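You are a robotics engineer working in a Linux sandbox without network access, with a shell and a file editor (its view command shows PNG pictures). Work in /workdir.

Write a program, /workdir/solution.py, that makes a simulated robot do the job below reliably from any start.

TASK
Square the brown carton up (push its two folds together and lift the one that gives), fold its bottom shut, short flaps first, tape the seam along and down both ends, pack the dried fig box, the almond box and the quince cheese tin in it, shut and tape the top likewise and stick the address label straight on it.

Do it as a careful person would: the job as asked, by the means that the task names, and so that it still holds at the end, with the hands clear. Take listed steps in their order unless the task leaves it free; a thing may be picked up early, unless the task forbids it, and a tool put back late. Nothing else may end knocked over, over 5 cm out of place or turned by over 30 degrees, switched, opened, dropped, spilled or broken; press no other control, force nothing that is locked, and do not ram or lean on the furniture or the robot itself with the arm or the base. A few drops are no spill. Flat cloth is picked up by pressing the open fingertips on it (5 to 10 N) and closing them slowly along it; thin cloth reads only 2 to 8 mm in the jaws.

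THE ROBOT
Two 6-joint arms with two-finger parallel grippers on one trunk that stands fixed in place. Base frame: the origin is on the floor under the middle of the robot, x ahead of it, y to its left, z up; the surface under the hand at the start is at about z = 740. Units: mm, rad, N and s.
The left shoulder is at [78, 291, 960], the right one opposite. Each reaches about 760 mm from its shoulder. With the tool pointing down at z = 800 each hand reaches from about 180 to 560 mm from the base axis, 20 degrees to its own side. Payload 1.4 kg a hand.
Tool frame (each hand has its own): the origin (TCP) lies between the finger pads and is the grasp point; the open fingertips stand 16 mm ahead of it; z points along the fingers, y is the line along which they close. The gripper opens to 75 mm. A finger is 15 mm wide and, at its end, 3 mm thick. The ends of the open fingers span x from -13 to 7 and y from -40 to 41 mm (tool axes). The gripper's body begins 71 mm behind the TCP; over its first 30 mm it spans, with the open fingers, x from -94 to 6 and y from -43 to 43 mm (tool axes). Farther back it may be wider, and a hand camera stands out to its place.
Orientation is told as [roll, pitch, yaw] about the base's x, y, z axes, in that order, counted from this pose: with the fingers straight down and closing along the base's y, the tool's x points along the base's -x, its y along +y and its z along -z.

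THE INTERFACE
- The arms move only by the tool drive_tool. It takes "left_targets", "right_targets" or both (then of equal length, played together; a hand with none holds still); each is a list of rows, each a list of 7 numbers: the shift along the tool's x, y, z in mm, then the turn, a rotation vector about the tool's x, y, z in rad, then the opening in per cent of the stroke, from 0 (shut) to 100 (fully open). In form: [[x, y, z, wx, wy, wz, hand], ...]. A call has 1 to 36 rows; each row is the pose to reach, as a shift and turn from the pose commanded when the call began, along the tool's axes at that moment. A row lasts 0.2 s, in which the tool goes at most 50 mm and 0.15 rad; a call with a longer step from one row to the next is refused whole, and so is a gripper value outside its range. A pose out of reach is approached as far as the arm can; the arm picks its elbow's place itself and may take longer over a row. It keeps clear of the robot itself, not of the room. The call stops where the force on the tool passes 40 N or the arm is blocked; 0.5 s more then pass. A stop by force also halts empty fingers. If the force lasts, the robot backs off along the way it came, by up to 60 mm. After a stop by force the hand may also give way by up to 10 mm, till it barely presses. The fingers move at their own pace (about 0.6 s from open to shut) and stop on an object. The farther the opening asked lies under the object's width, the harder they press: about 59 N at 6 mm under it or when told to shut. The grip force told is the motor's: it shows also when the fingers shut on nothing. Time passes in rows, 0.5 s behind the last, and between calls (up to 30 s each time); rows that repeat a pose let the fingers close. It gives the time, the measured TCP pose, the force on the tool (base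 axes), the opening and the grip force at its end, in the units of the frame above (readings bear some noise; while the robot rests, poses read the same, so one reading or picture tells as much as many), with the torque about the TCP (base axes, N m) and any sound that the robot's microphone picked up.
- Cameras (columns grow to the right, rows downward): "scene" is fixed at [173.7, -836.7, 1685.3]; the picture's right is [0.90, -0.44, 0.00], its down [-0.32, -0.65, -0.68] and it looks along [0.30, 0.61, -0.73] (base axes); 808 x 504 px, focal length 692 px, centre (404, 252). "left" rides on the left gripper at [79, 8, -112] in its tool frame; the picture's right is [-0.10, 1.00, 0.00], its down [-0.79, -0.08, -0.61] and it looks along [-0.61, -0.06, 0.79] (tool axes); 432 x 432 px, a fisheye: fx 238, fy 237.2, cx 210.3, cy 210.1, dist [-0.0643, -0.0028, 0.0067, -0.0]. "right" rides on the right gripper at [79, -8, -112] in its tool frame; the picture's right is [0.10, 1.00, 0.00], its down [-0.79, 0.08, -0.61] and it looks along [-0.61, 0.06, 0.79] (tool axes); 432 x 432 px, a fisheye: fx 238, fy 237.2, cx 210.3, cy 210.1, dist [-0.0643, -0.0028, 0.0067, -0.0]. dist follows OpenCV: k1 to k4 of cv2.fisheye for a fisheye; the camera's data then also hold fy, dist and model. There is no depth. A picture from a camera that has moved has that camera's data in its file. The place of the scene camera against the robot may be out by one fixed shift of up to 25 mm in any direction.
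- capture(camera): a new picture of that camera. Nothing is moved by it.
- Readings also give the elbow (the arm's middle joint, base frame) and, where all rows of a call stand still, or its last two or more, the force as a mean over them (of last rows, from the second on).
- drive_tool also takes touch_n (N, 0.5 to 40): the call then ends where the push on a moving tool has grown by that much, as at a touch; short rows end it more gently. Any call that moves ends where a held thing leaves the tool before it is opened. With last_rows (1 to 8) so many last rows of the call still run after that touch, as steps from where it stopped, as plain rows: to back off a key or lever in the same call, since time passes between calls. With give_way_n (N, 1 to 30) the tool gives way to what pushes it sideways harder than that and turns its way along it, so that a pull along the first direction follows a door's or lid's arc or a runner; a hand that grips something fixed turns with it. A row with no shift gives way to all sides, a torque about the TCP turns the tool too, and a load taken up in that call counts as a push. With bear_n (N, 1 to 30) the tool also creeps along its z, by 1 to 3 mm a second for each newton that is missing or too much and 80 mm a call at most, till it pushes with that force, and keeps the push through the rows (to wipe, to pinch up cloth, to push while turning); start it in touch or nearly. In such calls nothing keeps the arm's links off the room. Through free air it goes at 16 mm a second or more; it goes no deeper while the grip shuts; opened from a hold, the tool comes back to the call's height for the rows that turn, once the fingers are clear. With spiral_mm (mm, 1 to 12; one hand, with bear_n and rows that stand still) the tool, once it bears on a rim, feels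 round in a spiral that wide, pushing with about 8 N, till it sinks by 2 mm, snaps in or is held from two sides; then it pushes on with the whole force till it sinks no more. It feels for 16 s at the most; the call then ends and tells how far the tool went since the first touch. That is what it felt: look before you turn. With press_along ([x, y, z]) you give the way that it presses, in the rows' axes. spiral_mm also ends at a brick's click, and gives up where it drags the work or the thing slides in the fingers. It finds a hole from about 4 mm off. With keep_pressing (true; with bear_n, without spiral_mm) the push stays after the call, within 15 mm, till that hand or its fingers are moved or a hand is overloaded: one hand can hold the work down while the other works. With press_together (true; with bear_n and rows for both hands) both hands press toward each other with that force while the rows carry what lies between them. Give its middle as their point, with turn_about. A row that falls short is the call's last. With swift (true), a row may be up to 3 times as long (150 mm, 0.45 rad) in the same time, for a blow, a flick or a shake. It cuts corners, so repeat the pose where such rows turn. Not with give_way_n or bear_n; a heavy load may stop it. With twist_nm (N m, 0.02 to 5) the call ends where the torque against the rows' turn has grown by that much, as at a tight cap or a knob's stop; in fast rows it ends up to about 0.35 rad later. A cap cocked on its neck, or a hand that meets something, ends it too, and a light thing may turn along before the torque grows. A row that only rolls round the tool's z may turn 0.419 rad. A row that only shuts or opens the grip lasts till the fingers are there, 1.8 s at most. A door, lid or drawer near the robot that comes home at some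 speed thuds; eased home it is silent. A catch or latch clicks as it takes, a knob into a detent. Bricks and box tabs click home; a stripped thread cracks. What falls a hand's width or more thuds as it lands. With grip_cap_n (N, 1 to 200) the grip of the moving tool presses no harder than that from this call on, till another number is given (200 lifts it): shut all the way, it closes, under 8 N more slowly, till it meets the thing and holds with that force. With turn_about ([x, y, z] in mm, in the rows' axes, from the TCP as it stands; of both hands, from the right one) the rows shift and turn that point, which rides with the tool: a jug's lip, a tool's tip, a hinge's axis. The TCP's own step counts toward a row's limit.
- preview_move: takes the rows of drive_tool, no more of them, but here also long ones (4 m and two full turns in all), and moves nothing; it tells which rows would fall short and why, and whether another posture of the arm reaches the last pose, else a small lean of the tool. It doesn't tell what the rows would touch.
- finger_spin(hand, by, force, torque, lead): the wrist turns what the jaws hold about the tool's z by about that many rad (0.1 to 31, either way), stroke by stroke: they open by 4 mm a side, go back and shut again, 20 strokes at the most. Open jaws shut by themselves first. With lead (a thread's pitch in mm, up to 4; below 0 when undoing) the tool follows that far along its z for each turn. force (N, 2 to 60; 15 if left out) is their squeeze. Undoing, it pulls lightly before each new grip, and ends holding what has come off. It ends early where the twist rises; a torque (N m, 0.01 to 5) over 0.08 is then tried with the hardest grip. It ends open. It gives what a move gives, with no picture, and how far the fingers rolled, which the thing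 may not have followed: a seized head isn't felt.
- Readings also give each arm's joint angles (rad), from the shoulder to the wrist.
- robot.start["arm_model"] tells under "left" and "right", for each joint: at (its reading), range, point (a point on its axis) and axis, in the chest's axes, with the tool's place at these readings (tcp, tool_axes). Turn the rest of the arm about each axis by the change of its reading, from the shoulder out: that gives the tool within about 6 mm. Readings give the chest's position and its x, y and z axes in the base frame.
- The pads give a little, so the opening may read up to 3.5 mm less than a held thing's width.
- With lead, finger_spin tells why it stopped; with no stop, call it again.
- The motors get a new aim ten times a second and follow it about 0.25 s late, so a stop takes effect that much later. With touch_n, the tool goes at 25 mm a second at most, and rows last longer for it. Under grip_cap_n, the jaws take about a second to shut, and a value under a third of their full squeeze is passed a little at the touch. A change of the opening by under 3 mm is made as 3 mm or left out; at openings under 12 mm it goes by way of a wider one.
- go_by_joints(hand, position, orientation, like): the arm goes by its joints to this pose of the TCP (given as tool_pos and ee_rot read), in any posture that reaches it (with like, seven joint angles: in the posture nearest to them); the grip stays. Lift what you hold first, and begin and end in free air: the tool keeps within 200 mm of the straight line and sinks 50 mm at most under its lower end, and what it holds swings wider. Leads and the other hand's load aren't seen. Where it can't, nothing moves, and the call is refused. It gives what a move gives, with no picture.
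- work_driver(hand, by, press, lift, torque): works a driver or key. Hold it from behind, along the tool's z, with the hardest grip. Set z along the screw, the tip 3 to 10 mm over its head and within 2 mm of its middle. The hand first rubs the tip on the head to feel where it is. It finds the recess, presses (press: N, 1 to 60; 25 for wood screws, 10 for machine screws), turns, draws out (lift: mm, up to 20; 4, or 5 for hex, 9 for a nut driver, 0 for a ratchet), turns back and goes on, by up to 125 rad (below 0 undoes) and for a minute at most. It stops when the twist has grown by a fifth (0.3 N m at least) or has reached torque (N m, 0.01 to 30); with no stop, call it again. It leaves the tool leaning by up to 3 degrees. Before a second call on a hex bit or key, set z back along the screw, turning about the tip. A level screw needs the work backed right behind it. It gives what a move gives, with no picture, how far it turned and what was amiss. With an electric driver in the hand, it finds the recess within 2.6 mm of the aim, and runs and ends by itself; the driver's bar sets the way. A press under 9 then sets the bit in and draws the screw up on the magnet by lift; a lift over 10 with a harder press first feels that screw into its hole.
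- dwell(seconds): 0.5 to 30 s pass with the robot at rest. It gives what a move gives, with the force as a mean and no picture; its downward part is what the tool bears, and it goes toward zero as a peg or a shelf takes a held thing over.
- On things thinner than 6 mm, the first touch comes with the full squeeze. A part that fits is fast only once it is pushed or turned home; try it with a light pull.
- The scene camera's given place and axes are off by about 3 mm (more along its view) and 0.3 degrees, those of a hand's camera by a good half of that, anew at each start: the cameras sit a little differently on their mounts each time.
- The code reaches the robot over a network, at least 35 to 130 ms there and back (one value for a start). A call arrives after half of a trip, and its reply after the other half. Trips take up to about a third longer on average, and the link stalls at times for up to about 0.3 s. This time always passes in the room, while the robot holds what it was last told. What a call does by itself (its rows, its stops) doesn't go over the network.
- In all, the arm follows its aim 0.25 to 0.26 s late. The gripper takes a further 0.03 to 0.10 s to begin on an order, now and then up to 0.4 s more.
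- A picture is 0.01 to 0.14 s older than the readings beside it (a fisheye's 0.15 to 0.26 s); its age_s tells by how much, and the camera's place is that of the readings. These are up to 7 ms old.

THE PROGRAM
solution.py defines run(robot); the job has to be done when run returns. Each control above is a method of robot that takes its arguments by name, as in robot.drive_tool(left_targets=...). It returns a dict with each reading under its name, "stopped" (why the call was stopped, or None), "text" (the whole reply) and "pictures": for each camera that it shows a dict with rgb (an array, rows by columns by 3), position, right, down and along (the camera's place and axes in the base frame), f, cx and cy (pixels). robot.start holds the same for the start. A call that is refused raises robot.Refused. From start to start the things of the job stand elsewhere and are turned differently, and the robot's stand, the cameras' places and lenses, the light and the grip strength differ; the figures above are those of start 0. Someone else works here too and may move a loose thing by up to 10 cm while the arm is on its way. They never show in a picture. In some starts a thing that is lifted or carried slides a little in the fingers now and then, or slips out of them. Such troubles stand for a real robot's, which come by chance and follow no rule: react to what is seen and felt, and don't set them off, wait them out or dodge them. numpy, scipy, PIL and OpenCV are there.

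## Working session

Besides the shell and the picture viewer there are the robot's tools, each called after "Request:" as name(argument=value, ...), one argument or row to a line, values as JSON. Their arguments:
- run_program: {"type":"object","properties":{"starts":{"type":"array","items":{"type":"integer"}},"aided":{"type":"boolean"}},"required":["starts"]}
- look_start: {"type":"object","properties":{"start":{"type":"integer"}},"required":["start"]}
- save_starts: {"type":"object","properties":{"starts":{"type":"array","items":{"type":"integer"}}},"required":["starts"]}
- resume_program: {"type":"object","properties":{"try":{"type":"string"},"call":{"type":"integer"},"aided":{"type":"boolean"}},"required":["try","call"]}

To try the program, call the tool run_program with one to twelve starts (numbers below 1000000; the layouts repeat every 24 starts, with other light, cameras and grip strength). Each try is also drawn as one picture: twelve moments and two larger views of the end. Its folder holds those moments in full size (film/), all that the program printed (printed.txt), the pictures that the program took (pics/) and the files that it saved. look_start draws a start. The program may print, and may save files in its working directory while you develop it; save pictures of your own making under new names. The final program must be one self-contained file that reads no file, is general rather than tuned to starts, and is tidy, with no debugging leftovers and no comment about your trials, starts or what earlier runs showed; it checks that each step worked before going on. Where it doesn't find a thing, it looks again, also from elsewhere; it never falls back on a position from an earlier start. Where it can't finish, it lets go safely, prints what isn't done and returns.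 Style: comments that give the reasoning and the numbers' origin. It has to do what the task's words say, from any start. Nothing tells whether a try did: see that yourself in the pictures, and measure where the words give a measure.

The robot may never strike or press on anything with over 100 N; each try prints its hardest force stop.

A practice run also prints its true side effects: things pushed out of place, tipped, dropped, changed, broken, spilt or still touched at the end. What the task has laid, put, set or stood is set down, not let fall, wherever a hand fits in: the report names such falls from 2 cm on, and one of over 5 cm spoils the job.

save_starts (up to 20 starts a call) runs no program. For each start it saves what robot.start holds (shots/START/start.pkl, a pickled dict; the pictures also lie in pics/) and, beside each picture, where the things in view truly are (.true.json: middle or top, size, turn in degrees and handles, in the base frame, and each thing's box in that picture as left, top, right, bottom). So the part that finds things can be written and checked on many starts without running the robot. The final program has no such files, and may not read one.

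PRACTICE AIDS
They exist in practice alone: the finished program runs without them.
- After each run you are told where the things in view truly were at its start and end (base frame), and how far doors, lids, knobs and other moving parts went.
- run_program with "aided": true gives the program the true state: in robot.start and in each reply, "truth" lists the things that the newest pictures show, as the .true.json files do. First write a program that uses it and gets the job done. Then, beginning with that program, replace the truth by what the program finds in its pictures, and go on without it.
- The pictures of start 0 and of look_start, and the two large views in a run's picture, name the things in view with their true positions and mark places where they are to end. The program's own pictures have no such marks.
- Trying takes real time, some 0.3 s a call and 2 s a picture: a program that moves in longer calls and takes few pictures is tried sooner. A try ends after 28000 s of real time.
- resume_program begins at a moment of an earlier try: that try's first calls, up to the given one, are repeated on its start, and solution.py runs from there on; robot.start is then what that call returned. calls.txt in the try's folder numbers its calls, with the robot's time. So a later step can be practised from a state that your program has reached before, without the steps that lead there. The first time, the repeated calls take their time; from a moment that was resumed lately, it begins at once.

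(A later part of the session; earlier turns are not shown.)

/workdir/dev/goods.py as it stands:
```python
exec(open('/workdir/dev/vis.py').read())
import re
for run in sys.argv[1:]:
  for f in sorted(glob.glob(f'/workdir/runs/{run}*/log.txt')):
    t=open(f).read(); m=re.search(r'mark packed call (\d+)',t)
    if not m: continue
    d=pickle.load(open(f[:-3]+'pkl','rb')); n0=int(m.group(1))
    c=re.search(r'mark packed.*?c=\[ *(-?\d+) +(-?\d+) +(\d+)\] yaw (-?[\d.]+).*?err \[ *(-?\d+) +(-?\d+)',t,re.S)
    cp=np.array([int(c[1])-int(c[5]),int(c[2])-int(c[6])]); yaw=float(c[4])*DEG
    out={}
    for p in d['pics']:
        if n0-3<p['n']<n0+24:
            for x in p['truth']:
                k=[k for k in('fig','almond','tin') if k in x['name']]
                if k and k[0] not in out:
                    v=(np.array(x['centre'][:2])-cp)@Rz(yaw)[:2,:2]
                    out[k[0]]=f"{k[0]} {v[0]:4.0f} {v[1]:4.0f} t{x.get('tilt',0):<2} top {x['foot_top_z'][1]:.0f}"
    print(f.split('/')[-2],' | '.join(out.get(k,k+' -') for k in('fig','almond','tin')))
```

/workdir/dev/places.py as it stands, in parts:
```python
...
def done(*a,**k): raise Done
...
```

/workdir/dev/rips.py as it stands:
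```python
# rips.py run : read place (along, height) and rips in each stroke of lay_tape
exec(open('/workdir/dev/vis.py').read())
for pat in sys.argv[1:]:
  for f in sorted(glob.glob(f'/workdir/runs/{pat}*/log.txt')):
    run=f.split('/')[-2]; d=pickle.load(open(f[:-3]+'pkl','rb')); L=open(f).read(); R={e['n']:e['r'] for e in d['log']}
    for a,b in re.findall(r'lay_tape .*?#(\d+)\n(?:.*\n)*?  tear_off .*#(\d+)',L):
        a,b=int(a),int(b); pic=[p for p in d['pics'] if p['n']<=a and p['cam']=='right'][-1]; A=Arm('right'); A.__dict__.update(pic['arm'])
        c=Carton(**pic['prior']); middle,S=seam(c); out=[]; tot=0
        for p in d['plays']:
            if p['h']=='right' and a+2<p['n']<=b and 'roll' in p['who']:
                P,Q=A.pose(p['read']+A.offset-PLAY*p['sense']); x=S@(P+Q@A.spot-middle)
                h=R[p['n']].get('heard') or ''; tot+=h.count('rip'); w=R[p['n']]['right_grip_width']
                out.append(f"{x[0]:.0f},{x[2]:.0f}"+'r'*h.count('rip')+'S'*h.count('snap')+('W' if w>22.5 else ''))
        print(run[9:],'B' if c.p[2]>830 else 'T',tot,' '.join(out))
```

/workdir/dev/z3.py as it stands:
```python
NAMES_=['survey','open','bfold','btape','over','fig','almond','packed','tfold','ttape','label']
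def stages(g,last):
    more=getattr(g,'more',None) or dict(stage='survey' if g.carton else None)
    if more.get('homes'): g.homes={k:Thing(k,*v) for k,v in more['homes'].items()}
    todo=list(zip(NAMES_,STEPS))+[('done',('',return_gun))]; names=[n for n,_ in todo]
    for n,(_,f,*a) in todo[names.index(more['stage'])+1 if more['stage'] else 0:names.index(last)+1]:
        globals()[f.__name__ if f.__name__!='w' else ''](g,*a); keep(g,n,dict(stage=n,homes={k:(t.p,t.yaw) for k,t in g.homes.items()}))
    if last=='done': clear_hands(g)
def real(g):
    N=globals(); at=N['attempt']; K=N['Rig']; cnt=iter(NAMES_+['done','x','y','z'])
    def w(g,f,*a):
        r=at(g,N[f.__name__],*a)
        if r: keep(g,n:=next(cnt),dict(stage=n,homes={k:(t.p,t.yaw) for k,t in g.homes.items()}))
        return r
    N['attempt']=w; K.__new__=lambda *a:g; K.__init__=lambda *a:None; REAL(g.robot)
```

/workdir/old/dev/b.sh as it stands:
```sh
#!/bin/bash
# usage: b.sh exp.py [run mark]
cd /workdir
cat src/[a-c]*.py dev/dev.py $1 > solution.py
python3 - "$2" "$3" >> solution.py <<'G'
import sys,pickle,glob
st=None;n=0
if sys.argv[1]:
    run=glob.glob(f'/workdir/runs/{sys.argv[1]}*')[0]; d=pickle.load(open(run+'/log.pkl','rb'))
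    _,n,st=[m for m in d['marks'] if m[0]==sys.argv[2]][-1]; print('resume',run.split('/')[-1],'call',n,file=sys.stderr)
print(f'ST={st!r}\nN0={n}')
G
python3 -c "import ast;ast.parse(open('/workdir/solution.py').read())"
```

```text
truly, at the start (base frame, mm): brown carton middle [448.0, 6.0, 742.0], turned -83.0 degrees; dried fig box middle [432.0, 224.0, 758.0], turned 21.0 degrees; brown carton inside top [399.0, 0.0, 818.0], turned -83.0 degrees; almond box middle [370.0, 332.0, 757.0], turned 104.0 degrees; quince cheese tin middle [314.0, -281.0, 762.0], turned -98.0 degrees; address label middle [599.0, 269.0, 815.0], turned -92.0 degrees; brown carton back bottom flap middle [373.0, -154.0, 751.0], turned to 0.0 degrees (shut 90.0, open 0.0); brown carton right bottom flap middle [380.0, -184.0, 744.0], turned to -0.0 degrees (shut 90.0, open 0.0); brown carton front bottom flap middle [355.0, -5.0, 742.0], turned to 0.0 degrees (shut 90.0, open 0.0); brown carton left bottom flap middle [355.0, 25.0, 748.0], turned to 0.0 degrees (shut 90.0, open 0.0); brown carton back wall middle [466.0, -143.0, 751.0], turned to 178.0 degrees (shut 90.0, open 0.0); brown carton right wall middle [469.0, -173.0, 744.0], turned to 2.0 degrees (shut 90.0, open 0.0); brown carton left wall middle [445.0, 36.0, 748.0], turned to 2.0 degrees (shut 90.0, open 0.0); brown carton back top flap middle [559.0, -132.0, 751.0], turned to 0.0 degrees (shut 90.0, open 0.0); brown carton right top flap middle [559.0, -163.0, 744.0], turned to -0.0 degrees (shut 90.0, open 0.0); label feeder middle [625.0, 268.0, 777.0], turned -92.0 degrees
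truly, at the end (base frame, mm): brown carton middle [540.0, -105.0, 797.0], turned -88.0 degrees; address label middle [495.0, -106.0, 855.0], turned -178.0 degrees; brown carton right wall middle [468.0, -218.0, 797.0], turned to 87.4 degrees (shut 90.0, open 0.0); brown carton back top flap middle [425.0, -116.0, 853.0], turned to 90.2 degrees (shut 90.0, open 0.0); brown carton back wall middle [387.0, -118.0, 797.0], turned to 92.6 degrees (shut 90.0, open 0.0); red tape gun middle [505.0, -368.0, 769.0], turned 0.0 degrees; brown carton front top flap middle [502.0, -106.0, 853.0], turned to 90.1 degrees (shut 90.0, open 0.0); brown carton left top flap middle [462.0, -42.0, 847.0], turned to 92.8 degrees (shut 90.0, open 0.0); label feeder middle [625.0, 268.0, 777.0], turned -92.0 degrees; brown carton left wall middle [459.0, -4.0, 797.0], turned to 87.4 degrees (shut 90.0, open 0.0)
truly, parts that move: brown carton back bottom flap turns from 90 (shut) to 0 (open) degrees: 0 at the start, -15.2 to 90.4 on the way, 90 at the end; brown carton right bottom flap turns from 90 (shut) to 0 (open) degrees: -0 at the start, -0 to 154.3 on the way, 89.7 at the end; brown carton front bottom flap turns from 90 (shut) to 0 (open) degrees: 0 at the start, -1.3 to 90.4 on the way, 90 at the end; brown carton left bottom flap turns from 90 (shut) to 0 (open) degrees: 0 at the start, -0.5 to 152.3 on the way, 89.7 at the end; brown carton back wall turns from 90 (shut) to 0 (open) degrees: 178 at the start, 45 to 178 on the way, 92.6 at the end; brown carton right wall turns from 90 (shut) to 0 (open) degrees: 2 at the start, 2 to 135 on the way, 87.4 at the end; brown carton left wall turns from 90 (shut) to 0 (open) degrees: 2 at the start, 2 to 135 on the way, 87.4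 at the end; brown carton back top flap turns from 90 (shut) to 0 (open) degrees: 0 at the start, -0.1 to 90.4 on the way, 90.2 at the end

start 132: the program ran to its end; ended at 1741 s after 775 calls; force stops 0; side effects: none; picture: runs/089_start132/film.png
truly, at the start (base frame, mm): brown carton middle [440.0, -55.0, 742.0], turned -90.0 degrees; dried fig box middle [420.0, 107.0, 758.0], turned -9.0 degrees; brown carton inside top [390.0, -55.0, 818.0], turned -90.0 degrees; almond box middle [300.0, 199.0, 757.0], turned -146.0 degrees; quince cheese tin middle [335.0, -385.0, 762.0], turned -90.0 degrees; address label middle [545.0, 200.0, 815.0], turned -90.0 degrees; brown carton back bottom flap middle [346.0, -205.0, 751.0], turned to 0.0 degrees (shut 90.0, open 0.0); brown carton back wall middle [440.0, -205.0, 751.0], turned to 178.0 degrees (shut 90.0, open 0.0); brown carton front bottom flap middle [346.0, -55.0, 742.0], turned to 0.0 degrees (shut 90.0, open 0.0); brown carton left bottom flap middle [350.0, -25.0, 748.0], turned to 0.0 degrees (shut 90.0, open 0.0); brown carton back top flap middle [534.0, -205.0, 751.0], turned to 0.0 degrees (shut 90.0, open 0.0); brown carton left wall middle [440.0, -25.0, 748.0], turned to 2.0 degrees (shut 90.0, open 0.0); brown carton front top flap middle [534.0, -55.0, 742.0], turned to 0.0 degrees (shut 90.0, open 0.0); brown carton left top flap middle [530.0, -25.0, 748.0], turned to 0.0 degrees (shut 90.0, open 0.0); red tape gun middle [464.0, -466.0, 769.0], turned 10.0 degrees; label feeder middle [571.0, 200.0, 777.0], turned -90.0 degrees
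truly, at the end (base frame, mm): brown carton middle [548.0, -101.0, 797.0], turned -86.0 degrees; address label middle [502.0, -104.0, 855.0], turned -177.0 degrees; brown carton right top flap middle [474.0, -177.0, 848.0], turned to 92.4 degrees (shut 90.0, open 0.0); brown carton right wall middle [478.0, -215.0, 797.0], turned to 87.5 degrees (shut 90.0, open 0.0); brown carton back top flap middle [433.0, -114.0, 853.0], turned to 90.3 degrees (shut 90.0, open 0.0); brown carton back wall middle [395.0, -117.0, 797.0], turned to 92.5 degrees (shut 90.0, open 0.0); red tape gun middle [462.0, -469.0, 769.0], turned 10.0 degrees; brown carton front top flap middle [510.0, -103.0, 853.0], turned to 90.2 degrees (shut 90.0, open 0.0); brown carton left top flap middle [469.0, -40.0, 846.0], turned to 95.4 degrees (shut 90.0, open 0.0); label feeder middle [571.0, 200.0, 777.0], turned -90.0 degrees; brown carton left wall middle [464.0, -2.0, 797.0], turned to 87.5 degrees (shut 90.0, open 0.0)
truly, parts that move: brown carton back bottom flap turns from 90 (shut) to 0 (open) degrees: 0 at the start, -14.6 to 90.4 on the way, 90 at the end; brown carton back wall turns from 90 (shut) to 0 (open) degrees: 178 at the start, 45 to 178 on the way, 92.5 at the end; brown carton front bottom flap turns from 90 (shut) to 0 (open) degrees: 0 at the start, -1.7 to 90.5 on the way, 90 at the end; brown carton left bottom flap turns from 90 (shut) to 0 (open) degrees: 0 at the start, 0 to 156.3 on the way, 89.7 at the end; brown carton back top flap turns from 90 (shut) to 0 (open) degrees: 0 at the start, -0.4 to 90.4 on the way, 90.3 at the end; brown carton left wall turns from 90 (shut) to 0 (open) degrees: 2 at the start, 2 to 135 on the way, 87.5 at the end; brown carton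 front top flap turns from 90 (shut) to 0 (open) degrees: 0 at the start, -2.2 to 90.5 on the way, 90.2 at the end; brown carton left top flap turns from 90 (shut) to 0 (open) degrees: 0 at the start, 0 to 157.1 on the way, 95.4 at the end

start 135: the program ran to its end; ended at 1830 s after 810 calls; force stops 0; side effects: none; picture: runs/089_start135/film.png
truly, at the start (base frame, mm): dried fig box middle [384.0, 175.0, 758.0], turned 143.0 degrees; brown carton inside top [440.0, -5.0, 818.0], turned -90.0 degrees; almond box middle [428.0, 347.0, 757.0], turned -14.0 degrees; quince cheese tin middle [385.0, -335.0, 762.0], turned -90.0 degrees; address label middle [595.0, 250.0, 815.0], turned -90.0 degrees; brown carton back bottom flap middle [396.0, -155.0, 751.0], turned to 0.0 degrees (shut 90.0, open 0.0); brown carton front bottom flap middle [396.0, -5.0, 742.0], turned to 0.0 degrees (shut 90.0, open 0.0); brown carton left bottom flap middle [400.0, 25.0, 748.0], turned to 0.0 degrees (shut 90.0, open 0.0); brown carton right bottom flap middle [400.0, -185.0, 744.0], turned to -0.0 degrees (shut 90.0, open 0.0); brown carton back wall middle [490.0, -155.0, 751.0], turned to 178.0 degrees (shut 90.0, open 0.0); brown carton left wall middle [490.0, 25.0, 748.0], turned to 2.0 degrees (shut 90.0, open 0.0); brown carton right wall middle [490.0, -185.0, 744.0], turned to 2.0 degrees (shut 90.0, open 0.0); brown carton back top flap middle [584.0, -155.0, 751.0], turned to 0.0 degrees (shut 90.0, open 0.0); label feeder middle [621.0, 250.0, 777.0], turned -90.0 degrees; brown carton front top flap middle [584.0, -5.0, 742.0], turned to 0.0 degrees (shut 90.0, open 0.0); brown carton left top flap middle [580.0, 25.0, 748.0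], turned to 0.0 degrees (shut 90.0, open 0.0)
truly, at the end (base frame, mm): brown carton middle [527.0, -105.0, 797.0], turned -86.0 degrees; address label middle [484.0, -108.0, 855.0], turned -176.0 degrees; brown carton right top flap middle [454.0, -183.0, 847.0], turned to 92.5 degrees (shut 90.0, open 0.0); brown carton right wall middle [458.0, -221.0, 797.0], turned to 87.4 degrees (shut 90.0, open 0.0); brown carton back top flap middle [412.0, -120.0, 853.0], turned to 90.2 degrees (shut 90.0, open 0.0); brown carton back wall middle [374.0, -122.0, 797.0], turned to 92.6 degrees (shut 90.0, open 0.0); brown carton front top flap middle [489.0, -108.0, 853.0], turned to 90.2 degrees (shut 90.0, open 0.0); red tape gun middle [512.0, -416.0, 769.0], turned 10.0 degrees; brown carton left top flap middle [447.0, -45.0, 848.0], turned to 92.1 degrees (shut 90.0, open 0.0); brown carton left wall middle [443.0, -7.0, 797.0], turned to 87.4 degrees (shut 90.0, open 0.0); label feeder middle [621.0, 250.0, 777.0], turned -90.0 degrees
truly, parts that move: brown carton back bottom flap turns from 90 (shut) to 0 (open) degrees: 0 at the start, -15.2 to 90.4 on the way, 90 at the end; brown carton front bottom flap turns from 90 (shut) to 0 (open) degrees: 0 at the start, -1.8 to 90.4 on the way, 90 at the end; brown carton left bottom flap turns from 90 (shut) to 0 (open) degrees: 0 at the start, 0 to 154.9 on the way, 89.7 at the end; brown carton right bottom flap turns from 90 (shut) to 0 (open) degrees: -0 at the start, -0 to 156.7 on the way, 89.7 at the end; brown carton back wall turns from 90 (shut) to 0 (open) degrees: 178 at the start, 45.2 to 178 on the way, 92.6 at the end; brown carton left wall turns from 90 (shut) to 0 (open) degrees: 2 at the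 start, 2 to 134.8 on the way, 87.4 at the end; brown carton right wall turns from 90 (shut) to 0 (open) degrees: 2 at the start, 2 to 134.8 on the way, 87.4 at the end; brown carton back top flap turns from 90 (shut) to 0 (open) degrees: 0 at the start, -1.1 to 90.4 on the way, 90.2 at the end

start 136: the program ran to its end; ended at 1837 s after 808 calls; force stops 0; side effects: none; picture: runs/089_start136/film.png
truly, at the start (base frame, mm): dried fig box middle [405.0, 229.0, 758.0], turned -87.0 degrees; brown carton inside top [414.0, 35.0, 818.0], turned -111.0 degrees; almond box middle [285.0, 340.0, 757.0], turned 170.0 degrees; quince cheese tin middle [285.0, -285.0, 762.0], turned -90.0 degrees; address label middle [495.0, 300.0, 815.0], turned -90.0 degrees; brown carton back bottom flap middle [319.0, -89.0, 751.0], turned to 0.0 degrees (shut 90.0, open 0.0); brown carton right bottom flap middle [312.0, -119.0, 744.0], turned to -0.0 degrees (shut 90.0, open 0.0); brown carton left bottom flap middle [387.0, 77.0, 748.0], turned to 0.0 degrees (shut 90.0, open 0.0); brown carton back wall middle [406.0, -123.0, 751.0], turned to 178.0 degrees (shut 90.0, open 0.0); brown carton right wall middle [395.0, -151.0, 744.0], turned to 2.0 degrees (shut 90.0, open 0.0); label feeder middle [521.0, 300.0, 777.0], turned -90.0 degrees; brown carton front bottom flap middle [372.0, 51.0, 742.0], turned to 0.0 degrees (shut 90.0, open 0.0); brown carton left wall middle [471.0, 45.0, 748.0], turned to 2.0 degrees (shut 90.0, open 0.0); brown carton back top flap middle [494.0, -157.0, 751.0], turned to 0.0 degrees (shut 90.0, open 0.0); brown carton right top flap middle [480.0, -183.0, 744.0], turned to -0.0 degrees (shut 90.0, open 0.0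); brown carton front top flap middle [548.0, -17.0, 742.0], turned to 0.0 degrees (shut 90.0, open 0.0)
truly, at the end (base frame, mm): address label middle [487.0, -105.0, 855.0], turned -177.0 degrees; brown carton right top flap middle [457.0, -177.0, 847.0], turned to 92.5 degrees (shut 90.0, open 0.0); red tape gun middle [410.0, -365.0, 769.0], turned 10.0 degrees; brown carton right wall middle [461.0, -215.0, 797.0], turned to 87.4 degrees (shut 90.0, open 0.0); brown carton back top flap middle [416.0, -115.0, 853.0], turned to 90.2 degrees (shut 90.0, open 0.0); brown carton back wall middle [378.0, -117.0, 797.0], turned to 92.6 degrees (shut 90.0, open 0.0); label feeder middle [521.0, 300.0, 777.0], turned -90.0 degrees; brown carton front top flap middle [492.0, -103.0, 853.0], turned to 90.2 degrees (shut 90.0, open 0.0); brown carton left top flap middle [451.0, -40.0, 847.0], turned to 93.4 degrees (shut 90.0, open 0.0); brown carton left wall middle [447.0, -2.0, 797.0], turned to 87.4 degrees (shut 90.0, open 0.0)
truly, parts that move: brown carton back bottom flap turns from 90 (shut) to 0 (open) degrees: 0 at the start, -15.1 to 90.4 on the way, 90 at the end; brown carton right bottom flap turns from 90 (shut) to 0 (open) degrees: -0 at the start, -0 to 157.1 on the way, 89.7 at the end; brown carton left bottom flap turns from 90 (shut) to 0 (open) degrees: 0 at the start, -0.8 to 151.6 on the way, 89.7 at the end; brown carton back wall turns from 90 (shut) to 0 (open) degrees: 178 at the start, 45.1 to 178 on the way, 92.6 at the end; brown carton right wall turns from 90 (shut) to 0 (open) degrees: 2 at the start, 2 to 134.9 on the way, 87.4 at the end; brown carton front bottom flap turns from 90 (shut) to 0 (open) degrees: 0 at the start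, -2.1 to 90.4 on the way, 90 at the end; brown carton left wall turns from 90 (shut) to 0 (open) degrees: 2 at the start, 2 to 134.9 on the way, 87.4 at the end; brown carton back top flap turns from 90 (shut) to 0 (open) degrees: 0 at the start, -0.1 to 90.4 on the way, 90.2 at the end

start 137: the program ran to its end; ended at 1748 s after 767 calls; force stops 0; side effects: none; picture: runs/089_start137/film.png
truly, at the start (base frame, mm): dried fig box middle [412.0, 169.0, 758.0], turned -85.0 degrees; brown carton inside top [467.0, -19.0, 818.0], turned -109.0 degrees; almond box middle [330.0, 226.0, 757.0], turned -88.0 degrees; quince cheese tin middle [336.0, -329.0, 762.0], turned -78.0 degrees; address label middle [638.0, 217.0, 815.0], turned -61.0 degrees; brown carton back bottom flap middle [377.0, -147.0, 751.0], turned to 0.0 degrees (shut 90.0, open 0.0); brown carton right bottom flap middle [371.0, -177.0, 744.0], turned to -0.0 degrees (shut 90.0, open 0.0); brown carton back wall middle [466.0, -177.0, 751.0], turned to 178.0 degrees (shut 90.0, open 0.0); brown carton right wall middle [456.0, -206.0, 744.0], turned to 2.0 degrees (shut 90.0, open 0.0); brown carton left bottom flap middle [439.0, 22.0, 748.0], turned to 0.0 degrees (shut 90.0, open 0.0); brown carton front bottom flap middle [425.0, -5.0, 742.0], turned to 0.0 degrees (shut 90.0, open 0.0); brown carton left wall middle [524.0, -7.0, 748.0], turned to 2.0 degrees (shut 90.0, open 0.0); label feeder middle [661.0, 229.0, 777.0], turned -61.0 degrees; brown carton back top flap middle [555.0, -208.0, 751.0], turned to 0.0 degrees (shut 90.0, open 0.0); brown carton right top flap middle [541.0, -235.0, 744.0], turned to -0.0 degrees (shut 90.0, open 0.0);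 brown carton front top flap middle [603.0, -66.0, 742.0], turned to 0.0 degrees (shut 90.0, open 0.0)
truly, at the end (base frame, mm): brown carton middle [540.0, -103.0, 797.0], turned -86.0 degrees; address label middle [496.0, -107.0, 855.0], turned -176.0 degrees; brown carton right top flap middle [466.0, -180.0, 849.0], turned to 90.5 degrees (shut 90.0, open 0.0); brown carton right wall middle [470.0, -218.0, 797.0], turned to 87.4 degrees (shut 90.0, open 0.0); brown carton back top flap middle [425.0, -117.0, 853.0], turned to 90.1 degrees (shut 90.0, open 0.0); red tape gun middle [439.0, -464.0, 769.0], turned 11.0 degrees; brown carton back wall middle [387.0, -120.0, 797.0], turned to 92.6 degrees (shut 90.0, open 0.0); brown carton front top flap middle [502.0, -106.0, 853.0], turned to 90.2 degrees (shut 90.0, open 0.0); brown carton left top flap middle [460.0, -43.0, 848.0], turned to 91.9 degrees (shut 90.0, open 0.0); brown carton left wall middle [456.0, -5.0, 797.0], turned to 87.4 degrees (shut 90.0, open 0.0); label feeder middle [661.0, 229.0, 777.0], turned -61.0 degrees
truly, parts that move: brown carton back bottom flap turns from 90 (shut) to 0 (open) degrees: 0 at the start, -18.7 to 90.4 on the way, 90 at the end; brown carton right bottom flap turns from 90 (shut) to 0 (open) degrees: -0 at the start, -0 to 152.7 on the way, 89.7 at the end; brown carton back wall turns from 90 (shut) to 0 (open) degrees: 178 at the start, 46.8 to 178 on the way, 92.6 at the end; brown carton right wall turns from 90 (shut) to 0 (open) degrees: 2 at the start, 2 to 133.2 on the way, 87.4 at the end; brown carton left bottom flap turns from 90 (shut) to 0 (open) degrees: 0 at the start, 0 to 152.3 on the way, 89.7 at the end; brown carton front bottom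 flap turns from 90 (shut) to 0 (open) degrees: 0 at the start, -2.3 to 90.3 on the way, 90 at the end; brown carton left wall turns from 90 (shut) to 0 (open) degrees: 2 at the start, 2 to 133.2 on the way, 87.4 at the end; brown carton back top flap turns from 90 (shut) to 0 (open) degrees: 0 at the start, -0.2 to 90.3 on the way, 90.1 at the end

start 138: the program ran to its end; ended at 1686 s after 759 calls; force stops 0; side effects: none; picture: runs/089_start138/film.png
truly, at the start (base frame, mm): brown carton middle [452.0, 55.0, 742.0], turned -75.0 degrees; dried fig box middle [408.0, 274.0, 758.0], turned -37.0 degrees; brown carton inside top [404.0, 42.0, 818.0], turned -75.0 degrees; almond box middle [328.0, 376.0, 757.0], turned -17.0 degrees; quince cheese tin middle [307.0, -251.0, 762.0], turned -59.0 degrees; address label middle [565.0, 391.0, 815.0], turned -124.0 degrees; brown carton front bottom flap middle [362.0, 30.0, 742.0], turned to 0.0 degrees (shut 90.0, open 0.0); brown carton back bottom flap middle [402.0, -115.0, 751.0], turned to 0.0 degrees (shut 90.0, open 0.0); brown carton left bottom flap middle [357.0, 60.0, 748.0], turned to 0.0 degrees (shut 90.0, open 0.0); brown carton right bottom flap middle [414.0, -143.0, 744.0], turned to -0.0 degrees (shut 90.0, open 0.0); brown carton left wall middle [444.0, 84.0, 748.0], turned to 2.0 degrees (shut 90.0, open 0.0); brown carton back wall middle [492.0, -90.0, 751.0], turned to 178.0 degrees (shut 90.0, open 0.0); brown carton right wall middle [500.0, -119.0, 744.0], turned to 2.0 degrees (shut 90.0, open 0.0); brown carton left top flap middle [531.0, 108.0, 748.0], turned to 0.0 degrees (shut 90.0, open 0.0); brown carton front top flap middle [543.0, 80.0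, 742.0], turned to 0.0 degrees (shut 90.0, open 0.0); brown carton back top flap middle [583.0, -64.0, 751.0], turned to 0.0 degrees (shut 90.0, open 0.0)
truly, at the end (base frame, mm): brown carton middle [536.0, -106.0, 797.0], turned -87.0 degrees; address label middle [491.0, -107.0, 855.0], turned -178.0 degrees; brown carton right top flap middle [461.0, -181.0, 848.0], turned to 92.3 degrees (shut 90.0, open 0.0); brown carton right wall middle [465.0, -219.0, 797.0], turned to 87.6 degrees (shut 90.0, open 0.0); brown carton back top flap middle [421.0, -117.0, 853.0], turned to 90.2 degrees (shut 90.0, open 0.0); brown carton back wall middle [383.0, -119.0, 797.0], turned to 92.4 degrees (shut 90.0, open 0.0); brown carton front top flap middle [498.0, -108.0, 853.0], turned to 90.2 degrees (shut 90.0, open 0.0); red tape gun middle [550.0, -307.0, 769.0], turned -1.0 degrees; brown carton left top flap middle [457.0, -44.0, 847.0], turned to 93.4 degrees (shut 90.0, open 0.0); label feeder middle [587.0, 376.0, 777.0], turned -124.0 degrees
truly, parts that move: brown carton front bottom flap turns from 90 (shut) to 0 (open) degrees: 0 at the start, -2.3 to 90.5 on the way, 90 at the end; brown carton back bottom flap turns from 90 (shut) to 0 (open) degrees: 0 at the start, -18.8 to 90.4 on the way, 90 at the end; brown carton left bottom flap turns from 90 (shut) to 0 (open) degrees: 0 at the start, 0 to 158.3 on the way, 89.7 at the end; brown carton right bottom flap turns from 90 (shut) to 0 (open) degrees: -0 at the start, -0 to 154.6 on the way, 89.7 at the end; brown carton left wall turns from 90 (shut) to 0 (open) degrees: 2 at the start, 2 to 133 on the way, 87.6 at the end; brown carton back wall turns from 90 (shut) to 0 (open) degrees: 178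 at the start, 47 to 178 on the way, 92.4 at the end; brown carton right wall turns from 90 (shut) to 0 (open) degrees: 2 at the start, 2 to 133 on the way, 87.6 at the end; brown carton left top flap turns from 90 (shut) to 0 (open) degrees: 0 at the start, -0.1 to 154 on the way, 93.4 at the end

start 140: the program ran to its end; ended at 1827 s after 789 calls; force stops 0; side effects: none; picture: runs/089_start140/film.png
truly, at the start (base frame, mm): dried fig box middle [347.0, 316.0, 758.0], turned -105.0 degrees; brown carton inside top [381.0, 91.0, 818.0], turned -101.0 degrees; almond box middle [505.0, 294.0, 757.0], turned 116.0 degrees; quince cheese tin middle [311.0, -310.0, 762.0], turned -93.0 degrees; address label middle [603.0, 231.0, 815.0], turned -83.0 degrees; brown carton back bottom flap middle [308.0, -47.0, 751.0], turned to 0.0 degrees (shut 90.0, open 0.0); brown carton right bottom flap middle [306.0, -77.0, 744.0], turned to -0.0 degrees (shut 90.0, open 0.0); brown carton left bottom flap middle [347.0, 129.0, 748.0], turned to 0.0 degrees (shut 90.0, open 0.0); brown carton front bottom flap middle [337.0, 100.0, 742.0], turned to 0.0 degrees (shut 90.0, open 0.0); brown carton back wall middle [400.0, -65.0, 751.0], turned to 178.0 degrees (shut 90.0, open 0.0); brown carton left wall middle [435.0, 111.0, 748.0], turned to 2.0 degrees (shut 90.0, open 0.0); brown carton right wall middle [394.0, -95.0, 744.0], turned to 2.0 degrees (shut 90.0, open 0.0); brown carton back top flap middle [492.0, -84.0, 751.0], turned to 0.0 degrees (shut 90.0, open 0.0); brown carton left top flap middle [523.0, 93.0, 748.0], turned to 0.0 degrees (shut 90.0, open 0.0); brown carton right top flap middle [482.0, -113.0, 744.0], turned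 to -0.0 degrees (shut 90.0, open 0.0); brown carton front top flap middle [521.0, 63.0, 742.0], turned to 0.0 degrees (shut 90.0, open 0.0)
truly, at the end (base frame, mm): brown carton middle [546.0, -105.0, 797.0], turned -87.0 degrees; address label middle [503.0, -107.0, 855.0], turned -177.0 degrees; brown carton right top flap middle [471.0, -179.0, 849.0], turned to 89.9 degrees (shut 90.0, open 0.0); brown carton right wall middle [474.0, -217.0, 797.0], turned to 88.4 degrees (shut 90.0, open 0.0); brown carton back top flap middle [431.0, -114.0, 853.0], turned to 90.1 degrees (shut 90.0, open 0.0); brown carton back wall middle [392.0, -116.0, 797.0], turned to 91.6 degrees (shut 90.0, open 0.0); brown carton front top flap middle [508.0, -107.0, 853.0], turned to 90.2 degrees (shut 90.0, open 0.0); red tape gun middle [539.0, -315.0, 769.0], turned 19.0 degrees; label feeder middle [628.0, 234.0, 777.0], turned -83.0 degrees
truly, parts that move: brown carton back bottom flap turns from 90 (shut) to 0 (open) degrees: 0 at the start, -20.3 to 90.4 on the way, 90 at the end; brown carton right bottom flap turns from 90 (shut) to 0 (open) degrees: -0 at the start, -0 to 151.8 on the way, 89.7 at the end; brown carton left bottom flap turns from 90 (shut) to 0 (open) degrees: 0 at the start, -0.5 to 155.9 on the way, 89.7 at the end; brown carton front bottom flap turns from 90 (shut) to 0 (open) degrees: 0 at the start, -1.5 to 90.5 on the way, 90 at the end; brown carton back wall turns from 90 (shut) to 0 (open) degrees: 178 at the start, 45.8 to 178 on the way, 91.6 at the end; brown carton left wall turns from 90 (shut) to 0 (open) degrees: 2 at the start, 2 to 134.2 on the way, 88.4 at the end; brown carton right wall turns from 90 (shut) to 0 (open)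 degrees: 2 at the start, 2 to 134.2 on the way, 88.4 at the end; brown carton back top flap turns from 90 (shut) to 0 (open) degrees: 0 at the start, -1.3 to 90.4 on the way, 90.1 at the end

start 141: the program ran to its end; ended at 1690 s after 752 calls; force stops 0; side effects: none; picture: runs/089_start141/film.png
truly, at the start (base frame, mm): brown carton middle [466.0, 9.0, 742.0], turned -58.0 degrees; dried fig box middle [406.0, 255.0, 758.0], turned -26.0 degrees; brown carton inside top [424.0, -17.0, 818.0], turned -58.0 degrees; almond box middle [493.0, 441.0, 757.0], turned 90.0 degrees; quince cheese tin middle [381.0, -275.0, 762.0], turned -89.0 degrees; address label middle [631.0, 281.0, 815.0], turned -104.0 degrees; brown carton left bottom flap middle [374.0, -12.0, 748.0], turned to 0.0 degrees (shut 90.0, open 0.0); brown carton front bottom flap middle [386.0, -40.0, 742.0], turned to 0.0 degrees (shut 90.0, open 0.0); brown carton left wall middle [451.0, 35.0, 748.0], turned to 2.0 degrees (shut 90.0, open 0.0); brown carton back bottom flap middle [465.0, -168.0, 751.0], turned to 0.0 degrees (shut 90.0, open 0.0); brown carton right bottom flap middle [484.0, -191.0, 744.0], turned to -0.0 degrees (shut 90.0, open 0.0); brown carton back wall middle [545.0, -118.0, 751.0], turned to 178.0 degrees (shut 90.0, open 0.0); brown carton left top flap middle [527.0, 82.0, 748.0], turned to 0.0 degrees (shut 90.0, open 0.0); brown carton front top flap middle [546.0, 58.0, 742.0], turned to 0.0 degrees (shut 90.0, open 0.0); brown carton back top flap middle [625.0, -69.0, 751.0], turned to 0.0 degrees (shut 90.0, open 0.0); label feeder middle [657.0, 275.0, 777.0], turned -104.0 degrees
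truly, at the end (base frame, mm): address label middle [478.0, -102.0, 855.0], turned -177.0 degrees; brown carton right wall middle [452.0, -217.0, 797.0], turned to 87.7 degrees (shut 90.0, open 0.0); brown carton back top flap middle [408.0, -115.0, 853.0], turned to 90.2 degrees (shut 90.0, open 0.0); brown carton back wall middle [370.0, -117.0, 797.0], turned to 92.3 degrees (shut 90.0, open 0.0); brown carton front top flap middle [485.0, -106.0, 853.0], turned to 90.3 degrees (shut 90.0, open 0.0); red tape gun middle [582.0, -393.0, 769.0], turned 8.0 degrees; label feeder middle [657.0, 275.0, 777.0], turned -104.0 degrees
truly, parts that move: brown carton left bottom flap turns from 90 (shut) to 0 (open) degrees: 0 at the start, -0.3 to 159.2 on the way, 89.7 at the end; brown carton front bottom flap turns from 90 (shut) to 0 (open) degrees: 0 at the start, -1.9 to 90.5 on the way, 90 at the end; brown carton left wall turns from 90 (shut) to 0 (open) degrees: 2 at the start, 2 to 135 on the way, 87.7 at the end; brown carton back bottom flap turns from 90 (shut) to 0 (open) degrees: 0 at the start, -16.5 to 90.4 on the way, 90 at the end; brown carton right bottom flap turns from 90 (shut) to 0 (open) degrees: -0 at the start, -0 to 154.7 on the way, 89.7 at the end; brown carton back wall turns from 90 (shut) to 0 (open) degrees: 178 at the start, 45 to 178 on the way, 92.3 at the end; brown carton left top flap turns from 90 (shut) to 0 (open) degrees: 0 at the start, 0 to 156.6 on the way, 95 at the end; brown carton front top flap turns from 90 (shut) to 0 (open) degrees: 0 at the start, -2 to 90.5 on the way, 90.3 at the end

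start 142: the program ran to its end; ended at 1763 s after 788 calls; force stops 0; side effects: none; picture: runs/089_start142/film.png
truly, at the start (base frame, mm): brown carton middle [474.0, 12.0, 742.0], turned -60.0 degrees; dried fig box middle [455.0, 220.0, 758.0], turned -1.0 degrees; brown carton inside top [431.0, -13.0, 818.0], turned -60.0 degrees; almond box middle [401.0, 341.0, 757.0], turned 92.0 degrees; quince cheese tin middle [378.0, -290.0, 762.0], turned -80.0 degrees; address label middle [631.0, 255.0, 815.0], turned -59.0 degrees; brown carton left wall middle [459.0, 38.0, 748.0], turned to 2.0 degrees (shut 90.0, open 0.0); brown carton left bottom flap middle [381.0, -7.0, 748.0], turned to 0.0 degrees (shut 90.0, open 0.0); brown carton left top flap middle [537.0, 83.0, 748.0], turned to 0.0 degrees (shut 90.0, open 0.0); brown carton front bottom flap middle [393.0, -35.0, 742.0], turned to 0.0 degrees (shut 90.0, open 0.0); brown carton front top flap middle [556.0, 59.0, 742.0], turned to 0.0 degrees (shut 90.0, open 0.0); brown carton back bottom flap middle [468.0, -165.0, 751.0], turned to 0.0 degrees (shut 90.0, open 0.0); brown carton right bottom flap middle [486.0, -189.0, 744.0], turned to -0.0 degrees (shut 90.0, open 0.0); label feeder middle [654.0, 268.0, 777.0], turned -59.0 degrees; brown carton back wall middle [549.0, -118.0, 751.0], turned to 178.0 degrees (shut 90.0, open 0.0); brown carton right wall middle [564.0, -144.0, 744.0], turned to 2.0 degrees (shut 90.0, open 0.0)
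truly, at the end (base frame, mm): brown carton middle [540.0, -97.0, 797.0], turned -85.0 degrees; address label middle [496.0, -97.0, 855.0], turned -176.0 degrees; brown carton right wall middle [472.0, -213.0, 797.0], turned to 87.8 degrees (shut 90.0, open 0.0); brown carton back top flap middle [425.0, -112.0, 853.0], turned to 90.2 degrees (shut 90.0, open 0.0); brown carton back wall middle [387.0, -115.0, 797.0], turned to 92.2 degrees (shut 90.0, open 0.0); brown carton front top flap middle [502.0, -100.0, 853.0], turned to 90.2 degrees (shut 90.0, open 0.0); brown carton left top flap middle [459.0, -38.0, 847.0], turned to 93.2 degrees (shut 90.0, open 0.0); red tape gun middle [578.0, -390.0, 769.0], turned 22.0 degrees; brown carton left wall middle [454.0, 0.0, 797.0], turned to 87.8 degrees (shut 90.0, open 0.0); label feeder middle [654.0, 268.0, 777.0], turned -59.0 degrees
truly, parts that move: brown carton left wall turns from 90 (shut) to 0 (open) degrees: 2 at the start, 2 to 134.7 on the way, 87.8 at the end; brown carton left bottom flap turns from 90 (shut) to 0 (open) degrees: 0 at the start, -1.5 to 154.9 on the way, 89.7 at the end; brown carton left top flap turns from 90 (shut) to 0 (open) degrees: 0 at the start, 0 to 153.4 on the way, 93.2 at the end; brown carton front bottom flap turns from 90 (shut) to 0 (open) degrees: 0 at the start, -1.8 to 90.4 on the way, 90 at the end; brown carton front top flap turns from 90 (shut) to 0 (open) degrees: 0 at the start, -2.6 to 90.5 on the way, 90.2 at the end; brown carton back bottom flap turns from 90 (shut) to 0 (open) degrees: 0 at the start, -14 to 90.4 on the way, 90 at the end; brown carton right bottom flap turns from 90 (shut) to 0 (open) degrees: -0 at the start, -0 to 152.7 on the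 way, 89.7 at the end; brown carton back wall turns from 90 (shut) to 0 (open) degrees: 178 at the start, 45.3 to 178 on the way, 92.2 at the end
```

```bash
cd /workdir && export OMP_NUM_THREADS=1 && dev/S 089 2>&1 | cut -c1-200; python3 dev/rips.py 089 | grep -E "[0-9][rW]*[SW]" | cut -c1-220; python3 dev/tc.py 089 | grep '\.' ; python3 dev/goods.py 089
```

```text
123 x t=1816 calls 816 cpu 85 tapes 2  [ 0.9, -30.3, 0.4] , -0.1  
    shift_open#457: carton keeps being moved
126 x t=1718 calls 766 cpu 72 tapes 2  [ 7.5, -31. , 0.3] , -0.0 
130 x t=1785 calls 793 cpu 77 tapes 2  [ -1.1, -32.1, 0.4] , -0.7  
    take tin#65: tin keeps being moved
131 x t=1759 calls 784 cpu 72 tapes 2  [ 3.8, -31.8, 0.3] , -0.3 
132 x t=1741 calls 775 cpu 72 tapes 2  [ 2.8, -30.9, 0.3] , -0.6  
    take tin#65: tin is not in right hand 
    take tin#75: tin keeps being moved
135 x t=1830 calls 810 cpu 77 tapes 2  [ 3.5, -33.8, 0.3] , 0.0  
    crease right#508: right flap does not stay down 
    bend_long#629: row 32 (left hand): arm was blocked
136 x t=1837 calls 808 cpu 73 tapes 2  [ 1.3, -33.1, 0.4] , -0.9 
137 x t=1748 calls 767 cpu 68 tapes 2  [ 2.3, -32.9, 0.3] , 0.2 
138 x t=1686 calls 759 cpu 69 tapes 2  [ 3.9, -31.8, 0.3] , -0.7 
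140 x t=1827 calls 789 cpu 75 tapes 2  [ 1.9, -34. , 0.4] , 0.4 
141 x t=1690 calls 752 cpu 71 tapes 2  [ 6.9, -32. , 0.3] , 0.2  
    bend_long#568: row 32 (left hand): arm was blocked
142 x t=1763 calls 788 cpu 74 tapes 2  [ 6.5, -33.3, 0.3] , -0.7 
089_start123 fig   32    5 t0  top 783 | almond  -28  -52 t0  top 782 | tin  -27   21 t7  top 793
089_start126 fig   42   -3 t0  top 783 | almond  -19  -58 t0  top 781 | tin  -17   22 t8  top 795
089_start130 fig   47   -2 t0  top 783 | almond  -13  -53 t0  top 782 | tin  -15   20 t8  top 794
089_start131 fig   44   -5 t0  top 783 | almond  -17  -55 t0  top 782 | tin  -14   15 t7  top 793
089_start132 fig   58    1 t0  top 783 | almond   -2  -50 t0  top 782 | tin   -1   28 t10 top 797
089_start135 fig   35    3 t0  top 783 | almond  -23  -47 t0  top 781 | tin  -22   26 t9  top 796
089_start136 fig   42   -0 t0  top 783 | almond  -17  -54 t0  top 782 | tin  -18   23 t7  top 794
089_start137 fig   51   -3 t0  top 783 | almond   -9  -53 t0  top 782 | tin  -11   17 t7  top 795
089_start138 fig   50    4 t0  top 783 | almond  -12  -53 t0  top 782 | tin  -10   25 t9  top 796
089_start140 fig   59   -6 t0  top 783 | almond   -2  -55 t0  top 781 | tin   -1   19 t7  top 794
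089_start141 fig   41   -2 t0  top 783 | almond  -22  -52 t0  top 781 | tin  -23   23 t8  top 795
089_start142 fig   54    1 t0  top 783 | almond   -7  -54 t0  top 782 | tin   -5   24 t9  top 795
```

```bash
cd /workdir && ls && wc -l src/*.py && cat dev/b.sh && diff -r src old/src_089 && echo same
```

```text
dev
old
pics
runs
shots
solution.py
src
start0
v
   218 src/a_math.py
   453 src/b_rig.py
    95 src/c_model.py
   234 src/d_eye.py
   280 src/e_find.py
   152 src/f_look.py
   424 src/g_start.py
   247 src/h_flaps.py
   294 src/i_tape.py
    81 src/j_turn.py
    85 src/k_pack.py
   113 src/l_label.py
    57 src/m_job.py
  2733 total
#!/bin/bash
# usage: b.sh exp.py|stage [run mark]
cd /workdir
if [ -f "$1" ]; then cat src/[a-w]*.py dev/dev.py dev/z3.py $1 > solution.py; else (cat src/[a-w]*.py dev/dev.py dev/z3.py; echo "def exp(g): real(g) if '$1'=='real' else stages(g,'$1')") > solution.py; fi
python3 - "$2" "$3" >> solution.py <<'G'
import sys,pickle,glob
st=None;n=0
if sys.argv[1]:
    run=glob.glob(f'/workdir/runs/{sys.argv[1]}' if 'start' in sys.argv[1] else f'/workdir/runs/{sys.argv[1]}*')[0]; d=pickle.load(open(run+'/log.pkl','rb'))
    _,n,st=[m for m in d['marks'] if m[0]==sys.argv[2]][-1]; print('resume',run.split('/')[-1],'call',n,file=sys.stderr)
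import os; print(f'ST={st!r}\nN0={n}\nPEEK={os.environ.get("PEEK","").split()}')
G
python3 -c "import ast;ast.parse(open('/workdir/solution.py').read())"
same
```

```bash
cd /workdir && grep -n "bend_long" -A75 src/h_flaps.py | sed -n 1,200p
```

```text
160:def bend_long(rig, wall):
161-    """Bends a long flap down in a grip at its end. The push downward keeps the light carton from tipping."""
162-    def way(angle, side, lean, off, _last, down=0.0):
163-        p, R, *_ = flap_hold(rig.carton, wall, side, angle, lean, off, 60)
164-        return to(p, R, None, -down * Z)
165-
166-    first = rig.carton.flaps[UP, wall]
167-    plan = lambda *o: ([backed(way(first, *o), 55), backed(way(spring_back(o[-1]), *o), 60)]
168-                       + [way(a, *o, 8) for a in np.linspace(first, o[-1], 5)])
169-    options = lambda hand: [((85 - last) / 40 + abs(lean - 60) / 200, SIDE[hand], lean * DEG, off, last * DEG)
170-                            for lean, off, last in product(range(45, 81, 5), (70, 85), range(65, 86, 5))]
171-    boxes = rig.room([(UP, w) for w in (wall, 'left', 'right')])
172-    for hand in HANDS:
173-        rig.arm[hand].spot = NOTHING
174-    plans = {h: rig.choose(h, options(h), plan, boxes, 10, room=3, other=False) for h in HANDS}
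175-    hand = max(HANDS, key=lambda h: plans[h][0] + plans[h][1][-1])
176-    how = plans[hand][1]
177-    rig.rest(OTHER[hand])
178-    rig.come(hand, backed(way(first, *how), 55, 40))
179-    first = confirm(rig, hand).flaps[UP, wall]
180-    rig.touched.add(wall)
181-    grip_flap(rig, hand, way(first, *how))
182-    rig.move(hand, *[way(a, *how, 8) for a in np.linspace(first, how[-1], 10)], speed=8, turn=0.06, hold=1)
183-    rig.wait(15)
184-    rest = spring_back(how[-1])
185-    rig.move(hand, *[way(a, *how, down) for a, down in zip(np.linspace(how[-1], rest, 4), (6, 4, 2, 0))], speed=8)
186-    rig.carton = rig.carton.bent(wall, rest)
187-    leave_flap(rig, hand)
188-    look(rig, hand)
189-
190-
191-@persistent
192-def fold_long(rig, wall, place):
193-    """Creases a long flap so that it rests leaning inward. Behind the far one no fingertip reaches its edge."""
194-    is_folded = lambda: rig.carton.flaps[UP, wall] > (40 if wall == 'near' else 30) * DEG
195-    # The far flap's grip and the taping after it are at the ends of the wrists' ranges.
196-    if not is_folded():
197-        shift_open(rig, place, 30 if wall == 'near' else 8)
198-        if wall == 'near':
199-            crease(rig, 'right', wall)
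200-        else:
201:            bend_long(rig, wall)
202-    if not is_folded():
203-        raise Retry(f'the {wall} flap does not stay folded')
204-
205-
206-def fold_flaps(rig, place):
207-    """Folds the upper end, short flaps first. The long ones spring half open till the tape holds them."""
208-    for wall in ('right', 'left'):
209-        fold_short(rig, wall, place)
210-    for wall in ('far', 'near'):
211-        fold_long(rig, wall, place)
212-
213-
214-def seam(c):
215-    """Middle of the lid, and as rows the directions along the seam (leftward), across it (to the robot), and up."""
216-    along = level(c.yaw + np.pi / 2)
217-    return c.p + Z * LID, np.array([along, np.cross(Z, along), Z])
218-
219-
220-def hold_shut(rig):
221-    """The open left hand comes down on both long flaps and stays, leaning away from where the tape begins."""
222-    spot = vec(6, 0, 16)
223-
224-    def way(at, lean, twist, height, gap=None, down=0.0, share=0.0):
225-        """share: 1 is midway between the flaps' edges as they stand, 0 on the seam."""
226-        c, (middle, (along, across, _)) = rig.carton, seam(rig.carton)
227-        off = share * FLAP / 2 * (np.sin(c.flaps[UP, 'far']) - np.sin(c.flaps[UP, 'near']))
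228-        R = Rz(twist) @ axes(-Z * np.cos(lean) - along * np.sin(lean), along)
229-        return tip_at(middle + along * at + across * off + Z * height, R, spot, gap, -down * Z)
230-
231-    options = [(abs(at - 50) / 200 + abs(lean - 30) / 40 + twist / 60, at, lean * DEG, twist * DEG)
232-               for at, lean, twist in product((35, 50, 65, 80), (26, 30, 33, 36), (0, 8, 16, 24))]
233-    rig.arm['left'].spot = spot
234-    how = rig.choose('left', options, lambda *o: [way(*o, 70), way(*o, 0, down=14)], list(rig.things.values()), 72,
235-                     other=False)[1]
236-    rig.come('left', way(*how, 70, 72, share=1))
237-    c = confirm(rig, 'left')
238-    rig.touched.add('lid')
239-    if min(c.flaps[UP, 'near'], c.flaps[UP, 'far']) < 70 * DEG:
240-        rig.move('left', way(*how, 62, share=1), way(*how, 46, share=1), speed=8)
241-        rig.move('left', way(*how, 34, down=6, share=0.5), way(*how, 20, 60, 11), way(*how, 8, 40, 13), speed=4)
242-    else:
243-        rig.move('left', way(*how, 25, 40), way(*how, 2), speed=8)
244-    rig.move('left', way(*how, 0, down=14), speed=4, hold=2)
245-    if abs(rig.miss('left')[2] + 4) > 9:      # the reading runs 0.3 mm a newton ahead of the tips
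246-        raise Retry('the long flaps do not go down')
247-    rig.carton = rig.carton.bent('near', SQUARE).bent('far', SQUARE)
```

```bash
cd /workdir && grep -n "blocked" -B6 -A12 runs/089_start135/printed.txt | cut -c1-220 | head -80; echo; grep -n "blocked" -B6 -A12 runs/089_start141/printed.txt | cut -c1-220 | head -60
```

```text
(no output)
```

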